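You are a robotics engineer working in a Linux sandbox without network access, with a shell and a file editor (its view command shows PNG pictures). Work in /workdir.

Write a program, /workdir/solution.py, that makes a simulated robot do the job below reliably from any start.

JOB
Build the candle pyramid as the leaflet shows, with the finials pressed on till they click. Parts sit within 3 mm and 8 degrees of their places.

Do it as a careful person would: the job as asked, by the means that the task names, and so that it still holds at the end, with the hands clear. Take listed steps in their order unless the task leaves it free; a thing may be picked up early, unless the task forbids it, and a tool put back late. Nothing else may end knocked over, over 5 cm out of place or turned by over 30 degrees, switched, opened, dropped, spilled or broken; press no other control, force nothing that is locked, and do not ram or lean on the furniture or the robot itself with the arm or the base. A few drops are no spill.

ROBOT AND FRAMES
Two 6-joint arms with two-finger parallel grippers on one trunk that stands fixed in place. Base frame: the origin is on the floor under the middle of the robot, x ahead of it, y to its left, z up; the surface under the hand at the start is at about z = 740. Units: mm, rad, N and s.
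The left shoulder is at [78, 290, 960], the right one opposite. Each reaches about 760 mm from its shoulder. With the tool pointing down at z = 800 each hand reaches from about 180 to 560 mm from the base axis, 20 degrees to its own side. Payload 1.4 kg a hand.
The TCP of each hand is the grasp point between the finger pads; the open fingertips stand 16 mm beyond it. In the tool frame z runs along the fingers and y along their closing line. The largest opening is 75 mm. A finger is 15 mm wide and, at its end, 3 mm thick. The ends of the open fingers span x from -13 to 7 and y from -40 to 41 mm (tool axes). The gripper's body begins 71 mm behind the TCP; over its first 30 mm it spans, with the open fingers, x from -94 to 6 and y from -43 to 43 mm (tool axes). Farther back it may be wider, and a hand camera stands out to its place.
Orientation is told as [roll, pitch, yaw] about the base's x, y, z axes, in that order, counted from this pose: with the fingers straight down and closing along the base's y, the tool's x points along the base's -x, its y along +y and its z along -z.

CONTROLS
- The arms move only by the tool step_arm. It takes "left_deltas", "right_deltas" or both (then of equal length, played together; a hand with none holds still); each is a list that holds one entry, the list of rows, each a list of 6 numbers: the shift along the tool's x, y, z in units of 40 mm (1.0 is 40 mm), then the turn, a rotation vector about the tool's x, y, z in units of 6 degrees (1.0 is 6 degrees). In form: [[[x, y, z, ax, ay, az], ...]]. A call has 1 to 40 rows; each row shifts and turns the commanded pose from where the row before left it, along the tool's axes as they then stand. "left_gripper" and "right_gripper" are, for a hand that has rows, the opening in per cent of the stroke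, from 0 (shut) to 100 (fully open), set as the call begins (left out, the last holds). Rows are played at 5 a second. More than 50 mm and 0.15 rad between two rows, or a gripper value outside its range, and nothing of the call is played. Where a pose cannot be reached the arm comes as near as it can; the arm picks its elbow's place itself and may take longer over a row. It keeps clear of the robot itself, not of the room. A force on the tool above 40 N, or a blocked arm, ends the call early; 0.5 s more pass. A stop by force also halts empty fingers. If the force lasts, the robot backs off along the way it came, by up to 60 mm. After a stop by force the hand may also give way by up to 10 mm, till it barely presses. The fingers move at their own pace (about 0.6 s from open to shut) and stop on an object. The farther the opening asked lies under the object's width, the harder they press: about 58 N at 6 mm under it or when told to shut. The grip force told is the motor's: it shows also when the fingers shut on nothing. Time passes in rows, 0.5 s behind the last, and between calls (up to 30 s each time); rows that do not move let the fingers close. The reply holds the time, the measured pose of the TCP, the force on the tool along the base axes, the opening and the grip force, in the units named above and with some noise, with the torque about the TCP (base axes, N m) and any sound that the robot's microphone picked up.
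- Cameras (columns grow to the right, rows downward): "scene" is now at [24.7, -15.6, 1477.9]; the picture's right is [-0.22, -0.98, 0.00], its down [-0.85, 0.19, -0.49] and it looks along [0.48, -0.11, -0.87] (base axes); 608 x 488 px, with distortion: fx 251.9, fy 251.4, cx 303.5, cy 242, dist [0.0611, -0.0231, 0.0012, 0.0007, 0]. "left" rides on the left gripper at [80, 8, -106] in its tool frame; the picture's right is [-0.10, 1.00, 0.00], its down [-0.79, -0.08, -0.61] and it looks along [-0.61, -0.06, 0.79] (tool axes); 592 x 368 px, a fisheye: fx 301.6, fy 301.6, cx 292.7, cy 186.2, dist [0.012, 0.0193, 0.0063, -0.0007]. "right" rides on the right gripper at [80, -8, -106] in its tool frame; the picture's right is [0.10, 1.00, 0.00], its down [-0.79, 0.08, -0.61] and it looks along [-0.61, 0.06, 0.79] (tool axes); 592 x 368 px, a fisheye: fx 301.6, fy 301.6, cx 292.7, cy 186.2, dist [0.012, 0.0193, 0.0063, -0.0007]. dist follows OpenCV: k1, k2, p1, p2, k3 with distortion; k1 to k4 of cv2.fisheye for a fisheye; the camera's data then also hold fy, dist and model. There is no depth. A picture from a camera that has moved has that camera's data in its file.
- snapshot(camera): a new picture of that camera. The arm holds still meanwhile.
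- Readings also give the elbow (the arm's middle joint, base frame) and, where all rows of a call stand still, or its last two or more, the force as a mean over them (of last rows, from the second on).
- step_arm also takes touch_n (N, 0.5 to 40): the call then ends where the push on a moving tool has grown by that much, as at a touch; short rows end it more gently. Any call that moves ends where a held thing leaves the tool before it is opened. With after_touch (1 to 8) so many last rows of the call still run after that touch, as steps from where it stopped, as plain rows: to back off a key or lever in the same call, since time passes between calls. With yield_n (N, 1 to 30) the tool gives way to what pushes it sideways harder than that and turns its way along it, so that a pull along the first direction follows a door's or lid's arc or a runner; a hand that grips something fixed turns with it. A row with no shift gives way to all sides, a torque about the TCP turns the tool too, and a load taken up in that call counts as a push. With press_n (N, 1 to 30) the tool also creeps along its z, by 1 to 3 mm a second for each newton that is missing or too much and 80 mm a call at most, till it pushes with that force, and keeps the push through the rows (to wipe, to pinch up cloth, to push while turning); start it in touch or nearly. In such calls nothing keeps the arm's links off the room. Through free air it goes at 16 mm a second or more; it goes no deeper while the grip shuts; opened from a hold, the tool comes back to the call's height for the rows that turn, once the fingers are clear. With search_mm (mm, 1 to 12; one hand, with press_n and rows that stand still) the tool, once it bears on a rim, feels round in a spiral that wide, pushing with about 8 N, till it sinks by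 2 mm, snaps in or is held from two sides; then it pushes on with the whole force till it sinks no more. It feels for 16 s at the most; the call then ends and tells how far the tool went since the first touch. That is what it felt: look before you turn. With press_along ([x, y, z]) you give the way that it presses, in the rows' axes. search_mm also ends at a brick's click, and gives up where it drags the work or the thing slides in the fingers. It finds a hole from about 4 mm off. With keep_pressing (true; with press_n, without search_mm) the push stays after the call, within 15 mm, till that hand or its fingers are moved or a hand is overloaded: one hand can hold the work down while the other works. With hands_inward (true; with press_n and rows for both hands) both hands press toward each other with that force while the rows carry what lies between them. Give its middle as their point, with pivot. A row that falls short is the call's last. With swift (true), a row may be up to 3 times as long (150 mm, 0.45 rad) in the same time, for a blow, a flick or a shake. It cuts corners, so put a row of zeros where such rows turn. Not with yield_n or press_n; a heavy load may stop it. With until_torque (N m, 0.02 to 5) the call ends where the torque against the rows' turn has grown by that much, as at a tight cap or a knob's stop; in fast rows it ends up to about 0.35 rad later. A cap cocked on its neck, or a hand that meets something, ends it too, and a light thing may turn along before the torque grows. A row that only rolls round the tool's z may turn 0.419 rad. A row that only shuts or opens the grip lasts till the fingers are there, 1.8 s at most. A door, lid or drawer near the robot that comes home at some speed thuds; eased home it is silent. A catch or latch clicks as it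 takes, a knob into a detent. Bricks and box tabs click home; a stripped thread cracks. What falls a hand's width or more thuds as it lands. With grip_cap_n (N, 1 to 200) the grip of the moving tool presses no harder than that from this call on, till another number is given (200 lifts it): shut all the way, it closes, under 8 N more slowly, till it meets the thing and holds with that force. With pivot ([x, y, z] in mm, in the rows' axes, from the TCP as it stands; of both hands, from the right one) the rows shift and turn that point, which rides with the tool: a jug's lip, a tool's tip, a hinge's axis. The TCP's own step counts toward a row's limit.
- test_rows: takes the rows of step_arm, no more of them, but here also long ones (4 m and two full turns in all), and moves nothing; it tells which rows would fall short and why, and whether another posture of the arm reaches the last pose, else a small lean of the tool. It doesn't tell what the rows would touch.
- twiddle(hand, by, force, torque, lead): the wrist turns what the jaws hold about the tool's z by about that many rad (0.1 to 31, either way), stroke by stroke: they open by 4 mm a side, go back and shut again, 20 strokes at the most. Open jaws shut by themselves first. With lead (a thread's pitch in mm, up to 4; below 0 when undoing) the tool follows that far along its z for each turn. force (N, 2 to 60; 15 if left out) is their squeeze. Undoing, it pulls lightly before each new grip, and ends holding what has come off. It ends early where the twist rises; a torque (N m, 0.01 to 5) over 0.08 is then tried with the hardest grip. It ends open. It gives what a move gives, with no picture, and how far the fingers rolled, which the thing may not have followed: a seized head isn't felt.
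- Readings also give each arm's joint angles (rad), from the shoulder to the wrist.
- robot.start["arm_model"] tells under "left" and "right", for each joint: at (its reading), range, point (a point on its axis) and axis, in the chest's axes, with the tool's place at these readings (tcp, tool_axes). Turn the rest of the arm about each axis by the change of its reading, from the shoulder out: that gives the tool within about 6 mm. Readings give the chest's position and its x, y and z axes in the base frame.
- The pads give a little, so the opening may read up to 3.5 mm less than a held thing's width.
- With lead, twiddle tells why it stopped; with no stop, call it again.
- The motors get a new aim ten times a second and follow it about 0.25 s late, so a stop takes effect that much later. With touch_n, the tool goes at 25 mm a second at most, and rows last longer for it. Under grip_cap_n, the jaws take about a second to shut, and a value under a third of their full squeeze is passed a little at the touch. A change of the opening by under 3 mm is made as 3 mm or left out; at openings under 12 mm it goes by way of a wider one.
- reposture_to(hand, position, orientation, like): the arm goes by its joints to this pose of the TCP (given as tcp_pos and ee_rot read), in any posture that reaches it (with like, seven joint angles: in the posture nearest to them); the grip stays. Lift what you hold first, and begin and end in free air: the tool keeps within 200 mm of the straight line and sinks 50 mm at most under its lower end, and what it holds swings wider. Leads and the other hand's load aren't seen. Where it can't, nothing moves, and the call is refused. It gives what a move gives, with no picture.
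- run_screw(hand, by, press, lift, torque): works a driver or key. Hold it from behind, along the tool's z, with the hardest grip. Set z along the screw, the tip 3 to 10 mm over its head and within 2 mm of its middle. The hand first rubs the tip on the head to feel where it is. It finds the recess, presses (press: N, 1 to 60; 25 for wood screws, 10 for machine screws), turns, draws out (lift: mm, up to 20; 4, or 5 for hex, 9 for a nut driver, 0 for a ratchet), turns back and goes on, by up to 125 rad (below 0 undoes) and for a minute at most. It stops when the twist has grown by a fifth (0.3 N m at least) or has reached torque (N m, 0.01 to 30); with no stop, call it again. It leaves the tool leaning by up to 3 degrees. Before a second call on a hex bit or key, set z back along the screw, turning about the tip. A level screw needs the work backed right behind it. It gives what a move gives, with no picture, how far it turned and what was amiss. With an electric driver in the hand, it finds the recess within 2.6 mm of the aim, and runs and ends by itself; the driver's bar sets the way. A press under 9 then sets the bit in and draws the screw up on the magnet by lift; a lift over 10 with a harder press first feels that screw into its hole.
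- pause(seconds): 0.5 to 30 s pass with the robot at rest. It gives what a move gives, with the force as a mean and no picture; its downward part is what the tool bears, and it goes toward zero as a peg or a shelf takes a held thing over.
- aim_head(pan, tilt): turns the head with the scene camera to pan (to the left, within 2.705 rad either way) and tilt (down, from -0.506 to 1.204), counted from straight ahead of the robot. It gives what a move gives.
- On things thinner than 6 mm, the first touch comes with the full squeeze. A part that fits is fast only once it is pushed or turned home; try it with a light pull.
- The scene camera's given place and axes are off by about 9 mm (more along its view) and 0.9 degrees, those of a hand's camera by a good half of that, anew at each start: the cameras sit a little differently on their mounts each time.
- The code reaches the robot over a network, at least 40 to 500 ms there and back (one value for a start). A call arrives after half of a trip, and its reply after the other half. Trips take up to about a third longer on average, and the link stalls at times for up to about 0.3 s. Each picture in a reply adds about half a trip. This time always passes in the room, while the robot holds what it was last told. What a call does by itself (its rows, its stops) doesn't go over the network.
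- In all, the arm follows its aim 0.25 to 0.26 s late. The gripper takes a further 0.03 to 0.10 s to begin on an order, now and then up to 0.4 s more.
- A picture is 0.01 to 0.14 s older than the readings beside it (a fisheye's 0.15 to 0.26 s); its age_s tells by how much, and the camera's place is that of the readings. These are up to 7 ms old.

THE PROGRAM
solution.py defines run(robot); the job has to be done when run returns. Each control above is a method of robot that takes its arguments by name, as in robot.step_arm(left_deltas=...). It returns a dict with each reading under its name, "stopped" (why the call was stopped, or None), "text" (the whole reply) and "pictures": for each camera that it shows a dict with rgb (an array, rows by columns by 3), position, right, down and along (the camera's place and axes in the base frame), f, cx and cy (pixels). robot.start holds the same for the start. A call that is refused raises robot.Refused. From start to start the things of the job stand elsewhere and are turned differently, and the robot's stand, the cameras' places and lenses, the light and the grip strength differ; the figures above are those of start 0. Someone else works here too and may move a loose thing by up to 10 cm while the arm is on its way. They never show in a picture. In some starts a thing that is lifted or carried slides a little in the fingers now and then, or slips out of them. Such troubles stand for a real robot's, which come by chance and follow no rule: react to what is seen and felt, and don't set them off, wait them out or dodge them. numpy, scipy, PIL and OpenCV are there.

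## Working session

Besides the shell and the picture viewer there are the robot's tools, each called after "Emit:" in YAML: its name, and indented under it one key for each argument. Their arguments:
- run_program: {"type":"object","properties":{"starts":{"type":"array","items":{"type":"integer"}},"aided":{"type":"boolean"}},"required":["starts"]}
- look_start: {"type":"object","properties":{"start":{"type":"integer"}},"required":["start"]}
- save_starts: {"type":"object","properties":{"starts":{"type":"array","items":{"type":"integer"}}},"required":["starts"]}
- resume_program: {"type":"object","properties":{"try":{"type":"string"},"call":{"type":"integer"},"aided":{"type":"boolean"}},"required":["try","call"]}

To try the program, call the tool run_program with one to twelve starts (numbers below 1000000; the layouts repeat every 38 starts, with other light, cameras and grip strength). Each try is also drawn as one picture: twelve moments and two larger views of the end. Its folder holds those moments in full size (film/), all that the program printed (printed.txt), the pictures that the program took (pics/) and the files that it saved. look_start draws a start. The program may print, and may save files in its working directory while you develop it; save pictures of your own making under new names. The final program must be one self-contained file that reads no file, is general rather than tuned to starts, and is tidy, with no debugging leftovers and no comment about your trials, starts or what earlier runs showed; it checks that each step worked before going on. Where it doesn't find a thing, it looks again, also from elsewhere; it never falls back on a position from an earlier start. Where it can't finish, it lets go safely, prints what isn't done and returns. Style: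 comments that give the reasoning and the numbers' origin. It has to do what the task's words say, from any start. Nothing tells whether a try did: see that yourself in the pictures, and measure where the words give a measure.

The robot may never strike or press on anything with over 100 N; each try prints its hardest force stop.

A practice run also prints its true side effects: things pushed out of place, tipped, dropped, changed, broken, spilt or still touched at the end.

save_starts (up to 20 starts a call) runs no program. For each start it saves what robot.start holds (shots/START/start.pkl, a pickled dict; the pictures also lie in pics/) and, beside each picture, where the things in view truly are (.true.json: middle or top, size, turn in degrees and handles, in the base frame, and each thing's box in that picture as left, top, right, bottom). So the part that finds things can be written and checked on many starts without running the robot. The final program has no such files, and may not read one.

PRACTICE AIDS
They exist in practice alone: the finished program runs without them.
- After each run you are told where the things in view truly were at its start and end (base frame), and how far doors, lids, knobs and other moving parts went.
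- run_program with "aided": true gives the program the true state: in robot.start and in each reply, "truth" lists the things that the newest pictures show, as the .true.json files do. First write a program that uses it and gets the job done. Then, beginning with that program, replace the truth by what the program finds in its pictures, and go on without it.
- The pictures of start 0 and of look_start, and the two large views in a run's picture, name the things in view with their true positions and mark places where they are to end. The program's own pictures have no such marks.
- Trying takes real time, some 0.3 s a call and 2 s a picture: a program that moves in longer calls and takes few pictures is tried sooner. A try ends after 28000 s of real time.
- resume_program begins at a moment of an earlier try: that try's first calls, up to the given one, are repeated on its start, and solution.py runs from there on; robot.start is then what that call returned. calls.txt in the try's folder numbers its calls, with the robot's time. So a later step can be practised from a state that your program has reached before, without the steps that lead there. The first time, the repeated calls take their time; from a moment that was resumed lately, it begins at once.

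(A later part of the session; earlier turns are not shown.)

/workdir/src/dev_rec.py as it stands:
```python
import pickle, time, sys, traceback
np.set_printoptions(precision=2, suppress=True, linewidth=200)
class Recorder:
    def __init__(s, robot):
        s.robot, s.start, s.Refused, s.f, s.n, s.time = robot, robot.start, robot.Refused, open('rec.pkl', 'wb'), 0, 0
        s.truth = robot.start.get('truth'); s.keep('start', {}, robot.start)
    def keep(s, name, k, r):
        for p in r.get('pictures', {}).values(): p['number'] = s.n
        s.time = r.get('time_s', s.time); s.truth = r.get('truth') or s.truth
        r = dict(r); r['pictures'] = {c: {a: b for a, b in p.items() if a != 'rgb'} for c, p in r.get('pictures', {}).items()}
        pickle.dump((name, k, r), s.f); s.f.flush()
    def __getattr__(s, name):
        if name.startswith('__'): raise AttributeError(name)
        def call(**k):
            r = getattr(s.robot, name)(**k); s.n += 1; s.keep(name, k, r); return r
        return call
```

```bash
cd /workdir && ls && wc -l src/* && cat mk.sh && cat src/p1_frames.py src/p2_shapes.py
```

```text
a1.py
a2.py
a3.py
a4.py
a4b.py
a5.py
a6.py
all4.sh
cam.py
d2.py
dev.py
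exp.py
exp_job.py
kin.py
kin_test.py
lay.py
mk.sh
mock.py
mock2.py
opt.py
pics
runs
shots
solution.py
src
start0
t1.py
t2.py
t3.py
t4.py
t5.py
t6.py
t7.py
t8.py
t9.py
tmp
xlib.py
xlib2.py
   35 src/dev_job.py
   16 src/dev_rec.py
  160 src/p1_frames.py
  254 src/p2_shapes.py
  331 src/p3_vision.py
  282 src/p4_arm.py
  226 src/p5_survey.py
  197 src/p6_plan.py
  193 src/p7_hands.py
 1694 total
cat src/p[1-7]*.py src/dev_rec.py src/dev_job.py exp.py > solution.py; python -c "import ast;ast.parse(open('solution.py').read())"
"""Builds the candle pyramid in the order of its leaflet.

The arms are soft and their readings are off by degrees, while the fits leave about a
millimetre. So the program first calibrates each arm on the pyramid's base, keeps a model
of every part, and lines each part up with its seat by fitting both outlines in the
pictures of the hands. Lengths are in mm and angles in rad, unless a name says degrees.
"""
import itertools

import cv2
import numpy as np
from scipy import ndimage
from scipy.optimize import least_squares
from scipy.spatial import ConvexHull, cKDTree
from scipy.spatial.transform import Rotation

TABLE = 740.0
UP = np.array([0.0, 0.0, 1.0])
DEG = np.pi / 180


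class Trouble(Exception):
    """A step did not work; the text says what was seen or felt."""


# ---------------------------------------------------------------- frames

# Most of these take one pose or a whole array of them.

def frame(position=(0, 0, 0), rotation=np.eye(3)):
    pose = np.zeros(np.broadcast_shapes(np.shape(position)[:-1], rotation.shape[:-2]) + (4, 4))
    pose[..., :3, :3], pose[..., :3, 3], pose[..., 3, 3] = rotation, position, 1
    return pose


def turn(vector):
    return cv2.Rodrigues(np.array(vector, float))[0]


def turn_in_plane(i, j, angle):
    rotation = np.zeros(np.shape(angle) + (3, 3)) + np.eye(3)
    rotation[..., i, i] = rotation[..., j, j] = np.cos(angle)
    rotation[..., j, i], rotation[..., i, j] = np.sin(angle), -np.sin(angle)
    return rotation


def turn_x(angle):
    return turn_in_plane(1, 2, angle)


def turn_y(angle):
    return turn_in_plane(2, 0, angle)


def turn_z(angle):
    return turn_in_plane(0, 1, angle)


def turn_vector(rotation):
    return Rotation.from_matrix(rotation).as_rotvec()


def turn_between(a, b):
    """The shortest turn that takes direction a to direction b."""
    axis = np.cross(a, b)
    sine = np.linalg.norm(axis)
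    return turn(axis / (sine + 1e-12) * np.arctan2(sine, a @ b))


def twist(vector):
    return frame(vector[:3], turn(vector[3:]))


def twist_of(pose):
    return np.concatenate([pose[..., :3, 3], turn_vector(pose[..., :3, :3])], -1)


def inverse(pose):
    back = pose[..., :3, :3].swapaxes(-1, -2)
    return frame(-(back @ pose[..., :3, 3:])[..., 0], back)


def moved(pose, points):
    """The points under one pose, or a list of points under each of many poses."""
    shift = pose[:3, 3] if pose.ndim == 2 else pose[..., None, :3, 3]
    return points @ pose[..., :3, :3].swapaxes(-1, -2) + shift


def shifted(pose, shift):
    return frame(pose[..., :3, 3] + shift, pose[..., :3, :3])


def adjoint(pose):
    """Takes a small twist from a pose's own axes to those that the pose is given in."""
    rotation = pose[:3, :3]
    return np.block([[rotation, np.cross(pose[:3, 3], rotation.T).T], [np.zeros((3, 3)), rotation]])


def unit(vectors):
    return vectors / (np.linalg.norm(vectors, axis=-1, keepdims=True) + 1e-12)


def level(angle):
    """The level direction (or directions) of that bearing."""
    return np.stack([np.cos(angle), np.sin(angle), 0 * angle], -1)


def bearing(vector):
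    return np.arctan2(vector[..., 1], vector[..., 0])


def wrapped(angle, period=2 * np.pi):
    return (angle + period / 2) % period - period / 2


def tilt_of(pose):
    return np.arccos(np.clip(pose[2, 2], -1, 1))


def attitude(heading, lean):
    """Tool axes with a level closing line and the fingers leaning toward the heading."""
    return turn_z(heading) @ turn_y(-lean) @ np.diag([-1.0, 1.0, -1.0])


def sigmas(across, up, tilt, spin):
    """One sigma of a pose: level and upright shift in mm, tilt and spin in degrees."""
    return np.array([across, across, up, tilt * DEG, tilt * DEG, spin * DEG])


FIXED = np.zeros(6)


class Node:
    """A pose within its parent's, with the slack (one sigma, parent's axes) that a look may take up."""

    def __init__(self, local, slack, parent=None):
        self.local, self.slack, self.parent = local, np.array(slack, float), parent

    @property
    def pose(self):
        return self.local if self.parent is None else self.parent.pose @ self.local

    @property
    def place(self):
        return self.pose[:3, 3].copy()

    def chain(self):
        return [self] + (self.parent.chain() if self.parent else [])

    def hang(self, parent, pose, slack):
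        self.parent, self.slack = parent, np.array(slack, float)
        self.local = pose if parent is None else inverse(parent.pose) @ pose

    def adjust(self, step):
        self.local = frame(self.local[:3, 3] + step[:3], turn(step[3:]) @ self.local[:3, :3])

    def slack_frame(self):
        return frame(self.place, self.parent.pose[:3, :3] if self.parent else np.eye(3))


# ---------------------------------------------------------------- shapes

# Each colour as log(red / green), log(blue / green) and log(brightness), counted from the
# bench's green, then the spread of each. They were sampled on the parts in pictures.
COLOURS = {
    "bench": (0.00, 0.00, -0.15, 0.05, 0.06, 0.55),
    "maple": (0.24, -0.08, 0.40, 0.05, 0.06, 0.40),
    "beech": (0.32, -0.14, 0.30, 0.05, 0.06, 0.40),
    "cherry": (0.59, -0.19, 0.00, 0.10, 0.08, 0.40),
    "walnut": (0.34, -0.04, -0.30, 0.08, 0.06, 0.35),
    "red": (1.05, 0.00, -0.25, 0.20, 0.12, 0.45),
    "fir": (-0.24, -0.28, -0.25, 0.12, 0.10, 0.45),
    "brass": (0.40, -0.48, -0.15, 0.09, 0.18, 0.50),
    "steel": (0.19, 0.02, -0.05, 0.05, 0.07, 0.50),
    "hand": (0.17, 0.08, -0.50, 0.07, 0.07, 0.50),
    "paper": (0.19, 0.07, 0.80, 0.04, 0.06, 0.30),
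    "grey": (0.12, 0.16, 0.10, 0.04, 0.05, 0.30),
}
COLOUR_NAMES = list(COLOURS)


class Lathe:
    """A turned solid, upright at (x, y), from its profile of (height, radius) pairs."""

    def __init__(self, colour, profile, at=(0, 0)):
        self.colour, self.at = colour, np.array([at[0], at[1], 0.0])
        closed = np.array([(profile[0][0], 0)] + profile + [(profile[-1][0], 0)], float)
        self.z, self.r = closed.T
        self.rise, self.flare = np.diff(self.z), np.diff(self.r)
        self.walls = np.flatnonzero(self.rise > 0)

    def outline(self, eye, spacing):
        """Points of the outline as seen from the eye, with tangents and outward directions."""
        eye = eye - self.at
        normals = unit(np.c_[self.rise, -self.flare])
        for i in self.walls:
            # Rays graze a cone where cos(angle from the eye) = its radius at eye level / distance.
            cosine = (self.r[i] + self.flare[i] / self.rise[i] * (eye[2] - self.z[i])) / np.hypot(*eye[:2])
            count = round(np.hypot(self.rise[i], self.flare[i]) / spacing)
            if abs(cosine) < 1 and count:
                share = (np.arange(count)[:, None] + 0.5) / count
                for out in level(bearing(eye) + np.arccos(cosine) * np.array([-1, 1])):
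                    along = out * self.flare[i] + UP * self.rise[i]
                    yield self.at + out * self.r[i] + UP * self.z[i] + share * along, along, out
        for i in range(1, len(self.z) - 1):
            below, above = normals[i - 1], normals[i]
            if below[0] * above[1] - below[1] * above[0] > 0.05:
                out = ring_directions(self.r[i], spacing)
                points = out * self.r[i] + UP * self.z[i]
                sight = np.c_[((eye - points) * out).sum(1), eye[2] - points[:, 2]]
                rim = (sight @ below) * (sight @ above) < 0
                mean = below + above
                yield self.at + points[rim], np.cross(UP, out[rim]), out[rim] * mean[0] + UP * mean[1]

    def hides(self, points, eye, margin):
        """Which of the points lie behind or in the solid, grown by the margin."""
        i = self.walls
        start, ray = (points - self.at)[:, None], (eye - points)[:, None] + 1e-9
        pad = max(margin, -0.05)
        ends = np.stack([self.z[i] - pad - start[..., 2], self.z[i + 1] + pad - start[..., 2]]) / ray[..., 2]
        first, last = np.maximum(ends.min(0), 0), np.minimum(ends.max(0), 1)
        slope = self.flare[i] / self.rise[i]
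        radius, growth = self.r[i] + margin + slope * (start[..., 2] - self.z[i]), slope * ray[..., 2]
        a = (ray[..., :2] ** 2).sum(-1) - growth ** 2
        b = (start * ray)[..., :2].sum(-1) - radius * growth
        t = np.stack([first, last, np.clip(-b / (a + 1e-9), first, last)])
        widest = np.maximum(self.r[i], self.r[i + 1]) + margin
        off_axis = np.hypot(start[..., 0] + t * ray[..., 0], start[..., 1] + t * ray[..., 1])
        return ((off_axis < np.minimum(radius + t * growth, widest)).any(0) & (first < last)).any(1)

    def distance(self, points):
        i = self.walls
        points = points - self.at
        out = np.hypot(points[:, :1], points[:, 1:2]) - np.maximum(self.r[i], self.r[i + 1])
        beyond = np.maximum(self.z[i] - points[:, 2:], points[:, 2:] - self.z[i + 1])
        return np.where((out > 0) & (beyond > 0), np.hypot(out, beyond), np.maximum(out, beyond)).min(1)

    def skin(self, spacing):
        heights = np.unique(np.r_[self.z, np.arange(self.z[0], self.z[-1], spacing)])
        rings = list(zip(self.z, self.r)) + list(zip(heights, np.interp(heights, self.z, self.r)))
        rings += [(self.z[0], r) for r in np.arange(spacing, self.r[1], spacing)]
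        return self.at + np.vstack([ring_directions(r, spacing, 6) * r + UP * z for z, r in set(rings)])


def ring_directions(radius, spacing, fewest=14):
    count = int(np.clip(2 * np.pi * radius / spacing, fewest, 90))
    return level(np.arange(count) * 2 * np.pi / count)


class Block:
    """The convex solid around some corners. Each seam lists corners where it merges into another."""

    def __init__(self, colour, corners, seams=()):
        self.colour, self.corners = colour, np.array(corners, float)
        hull = ConvexHull(self.corners)
        self.normals, self.offsets, self.faces = hull.equations[:, :3], hull.equations[:, 3], hull.simplices
        edges = [(f, g, *np.delete(self.faces[f], k)) for (f, k), g in np.ndenumerate(hull.neighbors) if f < g]
        self.edges = np.array([edge for edge in edges if not any(set(edge[2:]) <= set(seam) for seam in seams)])

    def outline(self, eye, spacing):
        facing = self.normals @ eye + self.offsets > 0
        for f, g, a, b in self.edges[facing[self.edges[:, 0]] != facing[self.edges[:, 1]]]:
            along = self.corners[b] - self.corners[a]
            count = round(np.linalg.norm(along) / spacing / 2)
            share = (np.arange(count)[:, None] + 0.5) / max(count, 1)
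            yield self.corners[a] + share * along, along, self.normals[f] + self.normals[g]

    def hides(self, points, eye, margin):
        height = points @ self.normals.T + self.offsets - margin
        rate = (eye - points) @ self.normals.T + 1e-12
        first = np.where(rate < 0, -height / rate, 0).max(1).clip(0)
        return first < np.where(rate > 0, -height / rate, 1).min(1).clip(None, 1)

    def distance(self, points):
        return (points @ self.normals.T + self.offsets).max(1)

    def skin(self, spacing):
        points = []
        for a, b, c in self.corners[self.faces]:
            n = int(2 * max(np.linalg.norm([b - a, c - a], axis=1)) / spacing) + 1
            points += [a + (b - a) * i / n + (c - a) * j / n for i in range(n + 1) for j in range(n + 1 - i)]
        points = np.array(points)
        return np.r_[self.corners, points[np.unique(points // spacing, axis=0, return_index=True)[1]]]


def box(colour, xs, ys, zs):
    return Block(colour, list(itertools.product(xs, ys, zs)))


class Hole:
    """The mouth of a hole in a level face of the given colour."""

    def __init__(self, colour, centre, radius):
        self.colour, self.centre, self.radius = colour, np.array(centre, float), radius

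    def outline(self, eye, spacing):
        if unit(eye - self.centre)[2] > 0.25:
            out = ring_directions(self.radius, spacing)
            yield self.centre + out * self.radius, np.cross(UP, out), -out


class Shape:
    """Solids and holes in a part's own frame: the origin under its foot, z along its axis.

    It looks the same so many times (repeats) in a turn about z, or at any angle if that is 0.
    If it can lie on its side, lying is how many degrees its axis then is from upright.
    """

    def __init__(self, name, solids, holes=(), repeats=0, lying=0):
        self.name, self.solids, self.holes, self.repeats, self.lying = name, solids, list(holes), repeats, lying * DEG
        self.skins = [solid.skin(np.clip(np.ptp(solid.skin(30.0), axis=0).max() / 20, 2.5, 9)) for solid in solids]
        self.skin = np.vstack(self.skins)
        self.height = self.skin[:, 2].max()
        self.radius = np.hypot(*self.skin[:, :2].T).max()
        self.middle = (self.skin.min(0) + self.skin.max(0)) / 2
        self.reach = np.linalg.norm(self.skin - self.middle, axis=1).max()

    def outline(self, eye, spacing):
        """Rows of point, tangent, outward direction and the number of the colour inside."""
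        rows = [np.zeros((0, 10))]
        for piece in self.solids + self.holes:
            for vectors in piece.outline(eye, spacing):
                colour = np.full((len(vectors[0]), 1), COLOUR_NAMES.index(piece.colour))
                rows.append(np.hstack([*np.broadcast_arrays(*vectors), colour]))
        rows = np.vstack(rows)
        return rows[~self.hides(rows[:, :3], eye, -0.3)]

    def hides(self, points, eye, margin):
        return np.any([solid.hides(points, eye, margin) for solid in self.solids], axis=0)

    def distance(self, points):
        return np.min([solid.distance(points) for solid in self.solids], axis=0)

    def resting(self, tilt=0.0, height=0.0):
        """Its pose at that tilt on a level face, with its middle over the origin."""
        rotation = turn_y(tilt)
        return frame([-(rotation @ self.middle)[0], 0, height - (self.skin @ rotation[2]).min()], rotation)

    def rests(self):
        return [self.resting()] + [self.resting(self.lying)] * (self.lying > 0)


def four(radius, degrees, height=0.0):
    return level((degrees + 90 * np.arange(4)) * DEG) * radius + UP * height


def vane(angle):
    outline = [(17, 5.3), (71.4, 17.2), (84.8, 10.1)]
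    corners = np.array([(x, side * y, z) for x, y in outline for side in (-1, 1) for z in (-1, 1)])
    return Block("maple", moved(frame(UP * 14.2, turn_z(angle) @ turn_x(30 * DEG)), corners))


# The parts were measured by fitting these outlines to many close pictures, and with the gripper.
PILLAR_HOLES, CUPS, TREE_HOLES = four(58, 45, 20), four(80, 0, 31), four(30, 0, 8)
BASE = Shape("base", [Lathe("walnut", [(0, 92.5), (1.5, 95), (5.2, 95), (10.3, 91.7), (12.7, 93.7), (19.2, 93.7), (20, 92)]),
                      Lathe("brass", [(20, 15.9), (23.2, 15.9), (23.2, 2.8), (30, 2.8), (31, 2)])]
             + [Lathe("brass", [(20, 10.25), (30.5, 10.25)], cup) for cup in CUPS],
             [Hole("walnut", hole, 5.2) for hole in PILLAR_HOLES], repeats=4)
TURNTABLE = Shape("turntable", [Lathe("maple", [(0, 42.6), (1, 42.9), (7.8, 42.9), (7.8, 8.9), (25.8, 8.9), (26.8, 8.3)])],
                  [Hole("maple", hole, 3.2) for hole in [*TREE_HOLES, UP * 26.8]], repeats=4)
CROWN = Shape("crown", [Lathe("cherry", [(0, 65.1), (6.2, 70.1), (7, 70.1), (9, 68.6), (9, 15.8), (25, 15.8)])],
              [Hole("cherry", hole, 4.2) for hole in four(58, 45, 9)] + [Hole("cherry", UP * 25, 3.5)], repeats=4)
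WHEEL = Shape("vane wheel", [Lathe("cherry", [(0, 16.8), (22.8, 16.8), (26.8, 8.9), (42, 8.9), (46, 6.6)])]
              + [vane(45 * DEG * k) for k in range(8)], repeats=8)
PILLAR = Shape("pillar", [Lathe("maple", [
    (0, 4), (1, 5), (12, 5), (12, 9), (23.1, 9), (27.2, 6.6), (30.1, 8.1), (34.8, 6.4), (46, 8.7), (55.6, 9), (79, 7.2),
    (98.2, 5.9), (102.8, 8), (106.5, 5.8), (110.8, 9), (122, 9), (122, 4), (138, 4), (139, 3)])], lying=90)
CANDLE = Shape("candle", [Lathe("red", [(0, 6.3), (1, 6.95), (57.8, 6.95), (62.2, 4.7), (65.7, 1.1)])], lying=90)
TREE = Shape("tree", [Lathe("maple", [(0, 2.4), (0.7, 3), (7.2, 3)]), Lathe("fir", [
    (7.2, 5.5), (12.4, 10.4), (21.3, 10.4), (28.6, 6.7), (29.5, 9), (40, 4.3), (40.4, 6.4), (54.3, 0.8)])], lying=101)
FINIAL = Shape("finial", [Lathe("walnut", [
    (0, 8.8), (10.6, 8.8), (13.5, 5.5), (17.4, 7.7), (21.8, 7.9), (26.7, 5.1), (30.8, 1.2)])], lying=95)
SHAFT = Shape("fan shaft", [Lathe("steel", [(0, 2.3), (0.8, 2.95), (128.4, 2.95)]),
                            Lathe("walnut", [(128.4, 5.7), (130.4, 7.9), (147.2, 7.9), (148.6, 6.9)]),
                            Lathe("steel", [(148.6, 2.95), (161.2, 2.95), (162, 2.3)])], lying=88)
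WIDE_RACK = Shape("wide rack", [box("beech", (-50.5, 50.5), (-95.7, 95.7), (0, 25))], repeats=2)
LONG_RACK = Shape("long rack", [box("beech", (-22.6, 22.6), (-118.5, 118.5), (0, 25))], repeats=2)
LEAFLET = Shape("leaflet", [Block("paper", [(x + back, y, z) for x, z in ((0, 0), (111, 275)) for y in (-210, 210)
                                            for back in (0, 3)])], repeats=1)
SLEEVE = Shape("sleeve", [Lathe("brass", [(25, 5), (51, 5)])])


def finger(side):
    """A finger with its pad at y = 0: cross-sections from its tip on, and the web behind them."""
    cuts = np.array([[(6.8, 0, 16), (6.8, 2.6, 16), (-4.2, 0, 16), (-4.2, 2.6, 16)],
                     [(6.7, 0.8, -10.6), (6.7, 7.5, -10.6), (-17.5, 0, 1.6), (-17.5, 7, 1.6)],
                     [(7, 1, -52.4), (7, 22.5, -47.1), (-48.5, 2.2, -32.7), (-48.5, 15, -32.7)],
                     [(7, 1, -70), (8.3, 25, -70), (-48, 1, -70), (-48, 25, -70)]]) * [1, side, 1]
    web = np.array([(-93, 3, -49), (-93, 14, -49), (-94, 3, -70), (-94, 25, -70)]) * [1, side, 1]
    return ([Block("hand", np.r_[cuts[k], cuts[k + 1]], [range(4 * (k > 0)), range(4, 8)]) for k in range(3)]
            + [Block("hand", np.r_[cuts[2, 2:], cuts[3, 2:], web], [range(4)])])


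FINGERS = [Shape("finger", finger(side)) for side in (-1, 1)]
PALM = Shape("palm", [box("hand", (-97, 9), (-48, 48), (-90, -61))])
# What a hand's own camera does not see: the gripper's end block and motor, the camera and its stalk.
WRIST = Shape("wrist", [box("hand", (-97, -72), (-30, 30), (-110, -90)), Lathe("hand", [(-200, 31), (-90, 31)], (-44, 0)),
                        box("hand", (74, 100), (-21, 21), (-131, -105)), box("hand", (-15, 74), (-16, 16), (-131, -115))])


class Thing(Node):
    def __init__(self, shape, local, slack, parent=None):
        super().__init__(local, slack, parent)
        self.shape = shape

    @property
    def middle(self):
        return moved(self.pose, self.shape.middle)

    @property
    def top(self):
        return moved(self.pose, self.shape.skin)[:, 2].max()
```

```bash
cd /workdir && cat src/p4_arm.py
```

```text
# ---------------------------------------------------------------- arms

# Lengths and ranges follow from the robot's arm model. The joints are, in this order: swivel,
# shoulder, elbow, wrist, sideways wrist and roll, signed so that both arms are alike.
LINKS, KINK = np.array([264.0, np.hypot(60, 245), 74.0]), np.arctan2(60, 245)
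TOOL = np.array([44.0, 0.0, 166.4])
LOWEST = np.array([-2.0, -1.535, KINK + 0.1, -1.535, -1.535, -2.059])
HIGHEST = np.array([2.0, 2.059, 3.0, 1.535, 1.535, 2.059])


def slopes(angles):
    """How far upper arm, forearm and wrist link lean from straight up."""
    return np.cumsum(angles[..., 1:4], -1) - [0, KINK, 0]


def skeleton(angles):
    """The elbow and the two wrist joints, counted from the arm's root."""
    out, up = (np.cumsum(LINKS * part(slopes(angles)), -1)[..., None] for part in (np.sin, np.cos))
    return (20 + out) * level(angles[..., :1]) + up * UP


def tool_pose(angles):
    rotation = turn_z(angles[..., 0]) @ turn_y(slopes(angles)[..., 2]) @ turn_x(angles[..., 4]) @ turn_z(angles[..., 5])
    return frame(skeleton(angles)[..., 2, :] + rotation @ TOOL, rotation)


def tool_angles(pose):
    """The inverse of tool_pose. Out of reach, the elbow comes out straight, which is past its range."""
    joint = pose[..., :3, 3] - pose[..., :3, :3] @ TOOL
    swivel = bearing(joint)
    rest = turn_z(-swivel) @ pose[..., :3, :3]
    slope = np.arctan2(rest[..., 0, 2], rest[..., 2, 2]) % (2 * np.pi)
    out = np.hypot(joint[..., 0], joint[..., 1]) - 20 - LINKS[2] * np.sin(slope)
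    up = joint[..., 2] - LINKS[2] * np.cos(slope)
    bend = np.arccos(np.clip((out ** 2 + up ** 2 - LINKS[:2] @ LINKS[:2]) / (2 * LINKS[0] * LINKS[1]), -1, 1))
    shoulder = np.arctan2(out, up) - np.arctan2(LINKS[1] * np.sin(bend), LINKS[0] + LINKS[1] * np.cos(bend))
    return np.stack([swivel, shoulder, bend + KINK, slope - shoulder - bend - KINK,
                     -np.arcsin(rest[..., 1, 2].clip(-1, 1)), np.arctan2(rest[..., 1, 0], rest[..., 1, 1])], -1)


def leeway(angles):
    """How far the joints are from the ends of their ranges, at the least."""
    return np.minimum(angles - LOWEST, HIGHEST - angles).min(-1)


def weight_levers(angles):
    """About how the hand's weight loads each joint, scaled to a range of order one."""
    sines = np.sin(slopes(angles))
    wrist = (LINKS[2] + 80 * np.cos(angles[..., 4])) * sines[..., 2]
    elbow = wrist + LINKS[1] * sines[..., 1]
    shoulder = elbow + LINKS[0] * sines[..., 0]
    sideways = np.sin(angles[..., 4]) * np.cos(slopes(angles)[..., 2])
    return np.stack([0 * wrist, (shoulder - 350) / 400, elbow / 250 - 1, wrist / 150, sideways, 0 * wrist], -1)


def between(start, end, count):
    return start + (end - start) * np.arange(1, count + 1)[:, None] / count


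def strides(start, end, length, angle):
    """How many steps of at most that length and turn the tool needs between two sets of joint angles."""
    poses = tool_pose(np.linspace(start, end, 7))
    steps = twist_of(inverse(poses[:-1]) @ poses[1:]).reshape(-1, 2, 3)
    return int((6 * np.linalg.norm(steps, axis=2) / [length, angle]).max()) + 1


class Calibration:
    """What an arm's readings get wrong, as numbers in units of their usual size."""
    SIZES = np.r_[np.array([1.5, 1.5, 1.5, 4, 2.5, 3]) * DEG,   # zero of each joint
                  np.full(4, 0.7 * DEG),                        # sag of the four loaded joints
                  np.full(3, 0.001),                            # play of the wrist's joints
                  12, 12, 5,                                    # place of the arm's root
                  sigmas(1, 3, 0.25, 0.1)]                      # the tool, where its camera sees it
    USUAL_PLAY = np.array([3.3, 0, 0, 2.2, 2.2, 1.5]) / 1000

    def __init__(self, side, numbers):
        self.numbers = numbers
        self.zeros, sag, play, root, seat = np.split(numbers * self.SIZES, [6, 10, 13, 16])
        self.sag, self.play = np.r_[0, sag, 0], self.USUAL_PLAY + np.r_[0, 0, 0, play]
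        self.root, self.seat = root + [60, 300 * side, 960], twist(seat)

    def pose(self, angles):
        return shifted(tool_pose(angles + self.zeros + self.sag * weight_levers(angles)), self.root) @ self.seat

    def angles(self, pose):
        true = tool_angles(shifted(pose @ inverse(self.seat), -self.root))
        angles = true - self.zeros
        angles -= self.sag * weight_levers(angles - self.sag * weight_levers(angles))
        return np.where(true[..., 2:3] > KINK + 1e-3, angles, true)


class Stopped(Trouble):
    """The robot ended a move before its last row."""


class Arm(Node):
    """One arm. As a node it is the true pose of its tool, as well as that is known.

    A joint moves only while its aim leads it by more than its friction allows. So a joint that
    is to move gets that lead, and one that is to stay gets too little, which locks it. What is
    read is the motor, which has play; so a locked motor is still held to a known side of its play.
    """
    STIFFNESS = np.array([80, 80, 80, 10, 10, 10]) * 1000.0     # N mm / rad, from pushes on the bench
    HOLD = np.array([0.6, 0, 0, 0.25, 0.5, 0.5])                # of the friction; weight does it for the others
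    SCATTER = 0.6                                               # mm by which the robot misses each new aim

    def __init__(self, robot, name):
        super().__init__(np.eye(4), sigmas(2.5, 2, 0.3, 0.3))
        self.robot, self.name, self.side = robot, name, 1 if name == "left" else -1
        self.calibration = Calibration(self.side, np.zeros(len(Calibration.SIZES)))
        # The camera's nominal seat, as the robot's description gives it.
        self.mount = frame([80, 8 * self.side, -106], turn_z((90 + 5.6 * self.side) * DEG) @ turn_x(-37.66 * DEG))
        self.fingers = [Thing(shape, np.eye(4), FIXED, self) for shape in FINGERS]
        self.hand = self.fingers + [Thing(PALM, np.eye(4), FIXED, self)]
        self.parked = np.array([0.7 * self.side, 0.1, 1.65, 1.2, 0, 0])
        self.held, self.heard = None, ""
        self.trim = np.eye(4)
        self.sense = np.ones(6)     # to which side of its play each motor is held
        # For each joint: the lead at which it rests unloaded, and the further lead that friction takes.
        self.leads = np.c_[np.zeros(6), [0.0135, 0.024, 0.018, 0.024, 0.022, 0.017]]
        self.doubt = np.tile(np.diag([0.01, 0.005]) ** 2, (6, 1, 1))
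        self.read(robot.start)
        self.aim = self.motors

    def motors_in(self, reply):
        """The joint readings, sharpened with the tool's pose, which is told in finer steps."""
        told, flip = reply[self.name + "_joint angles"], -self.side
        angles = np.array([flip * told[0], told[1], told[3], told[4], flip * (told[5] - np.pi / 2), flip * told[6]])
        rotation = Rotation.from_euler("xyz", reply[self.name + "_ee_rot"]).as_matrix() @ attitude(0, 0)
        pose = frame(np.subtract(reply[self.name + "_tcp_pos"], [60, 300 * self.side, 960]), rotation)
        misfits = twist_of(inverse(pose) @ tool_pose(angles + 1e-5 * np.eye(7, 6))) / np.repeat([0.1, 0.001], 3)
        rates = np.r_[(misfits[:6] - misfits[6]).T / 1e-5, np.eye(6) / 0.0006]
        return angles - np.linalg.lstsq(rates, np.r_[misfits[6], np.zeros(6)], rcond=None)[0]

    def read(self, reply):
        self.motors = self.motors_in(reply)
        self.opening = reply[self.name + "_opening"]
        for side, finger in zip((-1, 1), self.fingers):
            finger.local = frame([0, side * self.opening / 2, 0])
        self.local = self.pose_at(self.angles)

    @property
    def angles(self):
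        return self.motors - self.calibration.play * self.sense

    def pose_at(self, angles):
        pose = self.calibration.pose(angles)
        return frame(pose[..., :3, 3] + self.trim[:3, 3], self.trim[:3, :3] @ pose[..., :3, :3])

    def angles_at(self, pose):
        return self.calibration.angles(frame(pose[..., :3, 3] - self.trim[:3, 3], self.trim[:3, :3].T @ pose[..., :3, :3]))

    def keep_trim(self):
        """Keeps what a look has changed in the tool's pose, for the moves near here."""
        plain = self.calibration.pose(self.angles)
        self.trim = frame(self.local[:3, 3] - plain[:3, 3], self.local[:3, :3] @ plain[:3, :3].T)

    def drop_trim(self):
        self.trim = np.eye(4)
        self.local = self.pose_at(self.angles)

    def rates(self, point):
        """How a point that rides with the tool moves with each joint, in mm / rad."""
        places = moved(self.pose_at(self.angles + 1e-5 * np.eye(6)), moved(inverse(self.pose), point)[None])
        return (places[:, 0] - point).T / 1e-5

    def play(self, aims, opening=None):
        """Sends aims for the joints as rows, split where a row would be over the robot's limits."""
        rows = [self.aim]
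        for aim in np.clip(aims, LOWEST + 0.003, HIGHEST - 0.003):
            rows.extend(between(rows[-1], aim, strides(rows[-1], aim, 48, 0.145)))
        poses = tool_pose(np.array(rows))
        deltas = (twist_of(inverse(poses[:-1]) @ poses[1:]) / np.repeat([40, 6 * DEG], 3)).round(7)
        grip = {} if opening is None else {self.name + "_gripper": float(np.clip(opening / 0.75, 0, 100))}
        self.heard = ""
        for first in range(0, len(deltas), 40):
            reply = self.robot.step_arm(**{self.name + "_deltas": [deltas[first:first + 40].tolist()]}, **grip)
            self.heard += reply["text"]
            if reply["stopped"] or "as far as the arm can" in reply["text"]:
                self.read(reply)
                self.aim = self.motors.copy()
                self.doubt[:, 0, 0] += 0.03 ** 2
                raise Stopped(f"the {self.name} arm stopped: {reply['stopped'] or 'a row fell short'}")
        self.aim = rows[-1]
        self.read(reply)

    def scatter(self):
        """By how much each joint misses: its share of the robot's scatter, and its own stick and slip."""
        steps = tool_angles(shifted(tool_pose(self.angles), 0.01 * np.eye(3))) - self.angles
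        return np.hypot(np.linalg.norm(steps, axis=0) * self.SCATTER / 0.01, 0.0015)

    def follow(self, path, opening=None, learn=True):
        """Moves the joints through a path, a row to each point. Contact would spoil the learning."""
        start = here = self.angles
        (rest, friction), way, aims = self.leads.T, np.zeros(6), []
        hold = self.HOLD * self.sense
        for goal in path:
            way = np.where(np.abs(goal - here) > 0.001, np.sign(goal - here), way)
            here = np.where(way * (goal - here) > 0, goal, here)
            if not aims:
                # A first row takes up the play and most of the friction, so that all joints set off together.
                aims.append(start + rest + friction * np.where(way, 0.75 * way, hold))
            aims.append(here + rest + friction * np.where(way, way, hold))
        self.play(aims + [aims[-1], here + rest + friction * hold], opening)
        self.doubt += np.diag([0.006, 0.002]) ** 2 * (np.abs(here - start).max() + 0.003)
        if learn:
            self.learn(aims[-1], way * (way * (self.angles - start) > 0.001))

    def learn(self, aim, way):
        """A Kalman step on the leads of the joints that have just moved that way."""
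        scatter = self.scatter()
        for joint in np.flatnonzero(way):
            rate = np.array([1, way[joint]])
            gain = self.doubt[joint] @ rate / (rate @ self.doubt[joint] @ rate + scatter[joint] ** 2)
            self.leads[joint] += gain * (aim[joint] - self.angles[joint] - rate @ self.leads[joint])
            self.doubt[joint] -= np.outer(gain, rate @ self.doubt[joint])

    def sweep(self, goal, opening=None):
        """Moves briskly to a set of joint angles. There the motors are held the way they bear the hand's weight."""
        start = self.angles
        heights = moved(tool_pose(goal + self.calibration.zeros + 1e-3 * np.eye(7, 6)), np.array([[-25, 0, -100]]))[:, 0, 2]
        self.sense = np.where(heights[:6] > heights[6] - 1e-9, 1, -1)
        shares = np.cumsum([0.35, 0.7] + [1] * max(strides(start, goal, 36, 0.11) - 2, 0) + [0.65, 0.3, 0.1])
        self.follow(start + (goal - start) * shares[:, None] / shares[-1], opening)

    def glide(self, goal, stride=10.0, **options):
        """Moves the tool in a straight line, by that many mm a row, and eases in at the end."""
        step = twist_of(inverse(self.pose) @ goal)
        shares = np.cumsum([1] * int(max(np.linalg.norm(step[:3]) / stride, np.linalg.norm(step[3:]) / 0.05)) + [0.7, 0.3])
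        path = self.angles_at(self.pose @ np.array([twist(step * share / shares[-1]) for share in shares]))
        if leeway(path).min() < -0.01:
            raise Trouble(f"the {self.name} arm does not reach")
        self.follow(path, **options)

    def settle(self, goal, point, within, askew=1.2 * DEG):
        """Nudges the tool till a point that rides with it is within so many mm of where the goal puts it.

        Along the shoulder's arc it may be off by more, since the shoulder is what lowers it in the end.
        """
        point, boost = moved(inverse(self.pose), point), np.zeros(6)
        for attempt in range(14):
            miss = moved(goal, point) - moved(self.pose, point)
            tilt = turn_vector(self.pose[:3, :3] @ goal[:3, :3].T)
            if attempt < 8 and (np.linalg.norm(tilt) > 1.3 * askew or np.linalg.norm(miss) > 6):
                self.follow(between(self.angles, self.angles_at(goal), 3))
                continue
            rates = self.rates(moved(self.pose, point))
            arc = unit(rates[:, 1])
            if np.linalg.norm(np.cross(miss, arc)) < within and abs(miss @ arc) < max(within, 1.3):
                break
            step, before = self.nudge(miss, tilt / askew, rates, within, askew), self.angles
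            self.follow(between(before, before + step + np.sign(step) * boost, 2))
            boost = np.where(np.abs(self.angles - before) < 0.0007, boost + 0.0012, 0) * (step != 0)
        note("   settle", attempt, miss, tilt / DEG)  #DEV

    def nudge(self, miss, tilt, rates, within, askew):
        """The step of the shoulder and two more joints that mends the miss with the least scatter and tilt."""
        axes = turn_vector(self.pose_at(self.angles + 1e-5 * np.eye(6))[:, :3, :3] @ self.pose[:3, :3].T) / 1e-5
        levers = np.linalg.norm(np.cross(rates.T, unit(rates[:, 1])), axis=1)
        scatter, choices = self.scatter() * levers, []
        for pair in itertools.combinations((0, 2, 3, 4, 5), 2):
            step = np.zeros(6)
            step[[1, *pair]] = np.linalg.lstsq(rates[:, [1, *pair]], miss, rcond=1e-6)[0]
            step[np.abs(step) * levers < 0.6 * within] = 0
            rest = (miss - rates @ step) @ unit(rates[:, 1])
            step[1] = rest / np.linalg.norm(rates[:, 1])
            cost = (scatter[step != 0] ** 2).sum() + ((miss - rates @ step) ** 2).sum() + ((tilt + step @ axes / askew) ** 2).sum() ** 2
            step[1] *= abs(rest) > 1
            choices.append((cost, np.sign(step) * np.maximum(np.abs(step), 0.0011)))
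        return min(choices, key=lambda choice: choice[0])[1]

    def grip(self, opening):
        self.play([self.aim] * 4, opening)

    def push(self, force, point):
        """Pushes straight down at a point with that force, through the joints' stiffness."""
        torques = self.rates(point).T @ (-force * UP)
        lead = torques / self.STIFFNESS
        aim = self.motors + self.leads[:, 0] + lead + np.clip(lead, -self.leads[:, 1], self.leads[:, 1])
        self.play(between(self.aim, aim, 4))
```

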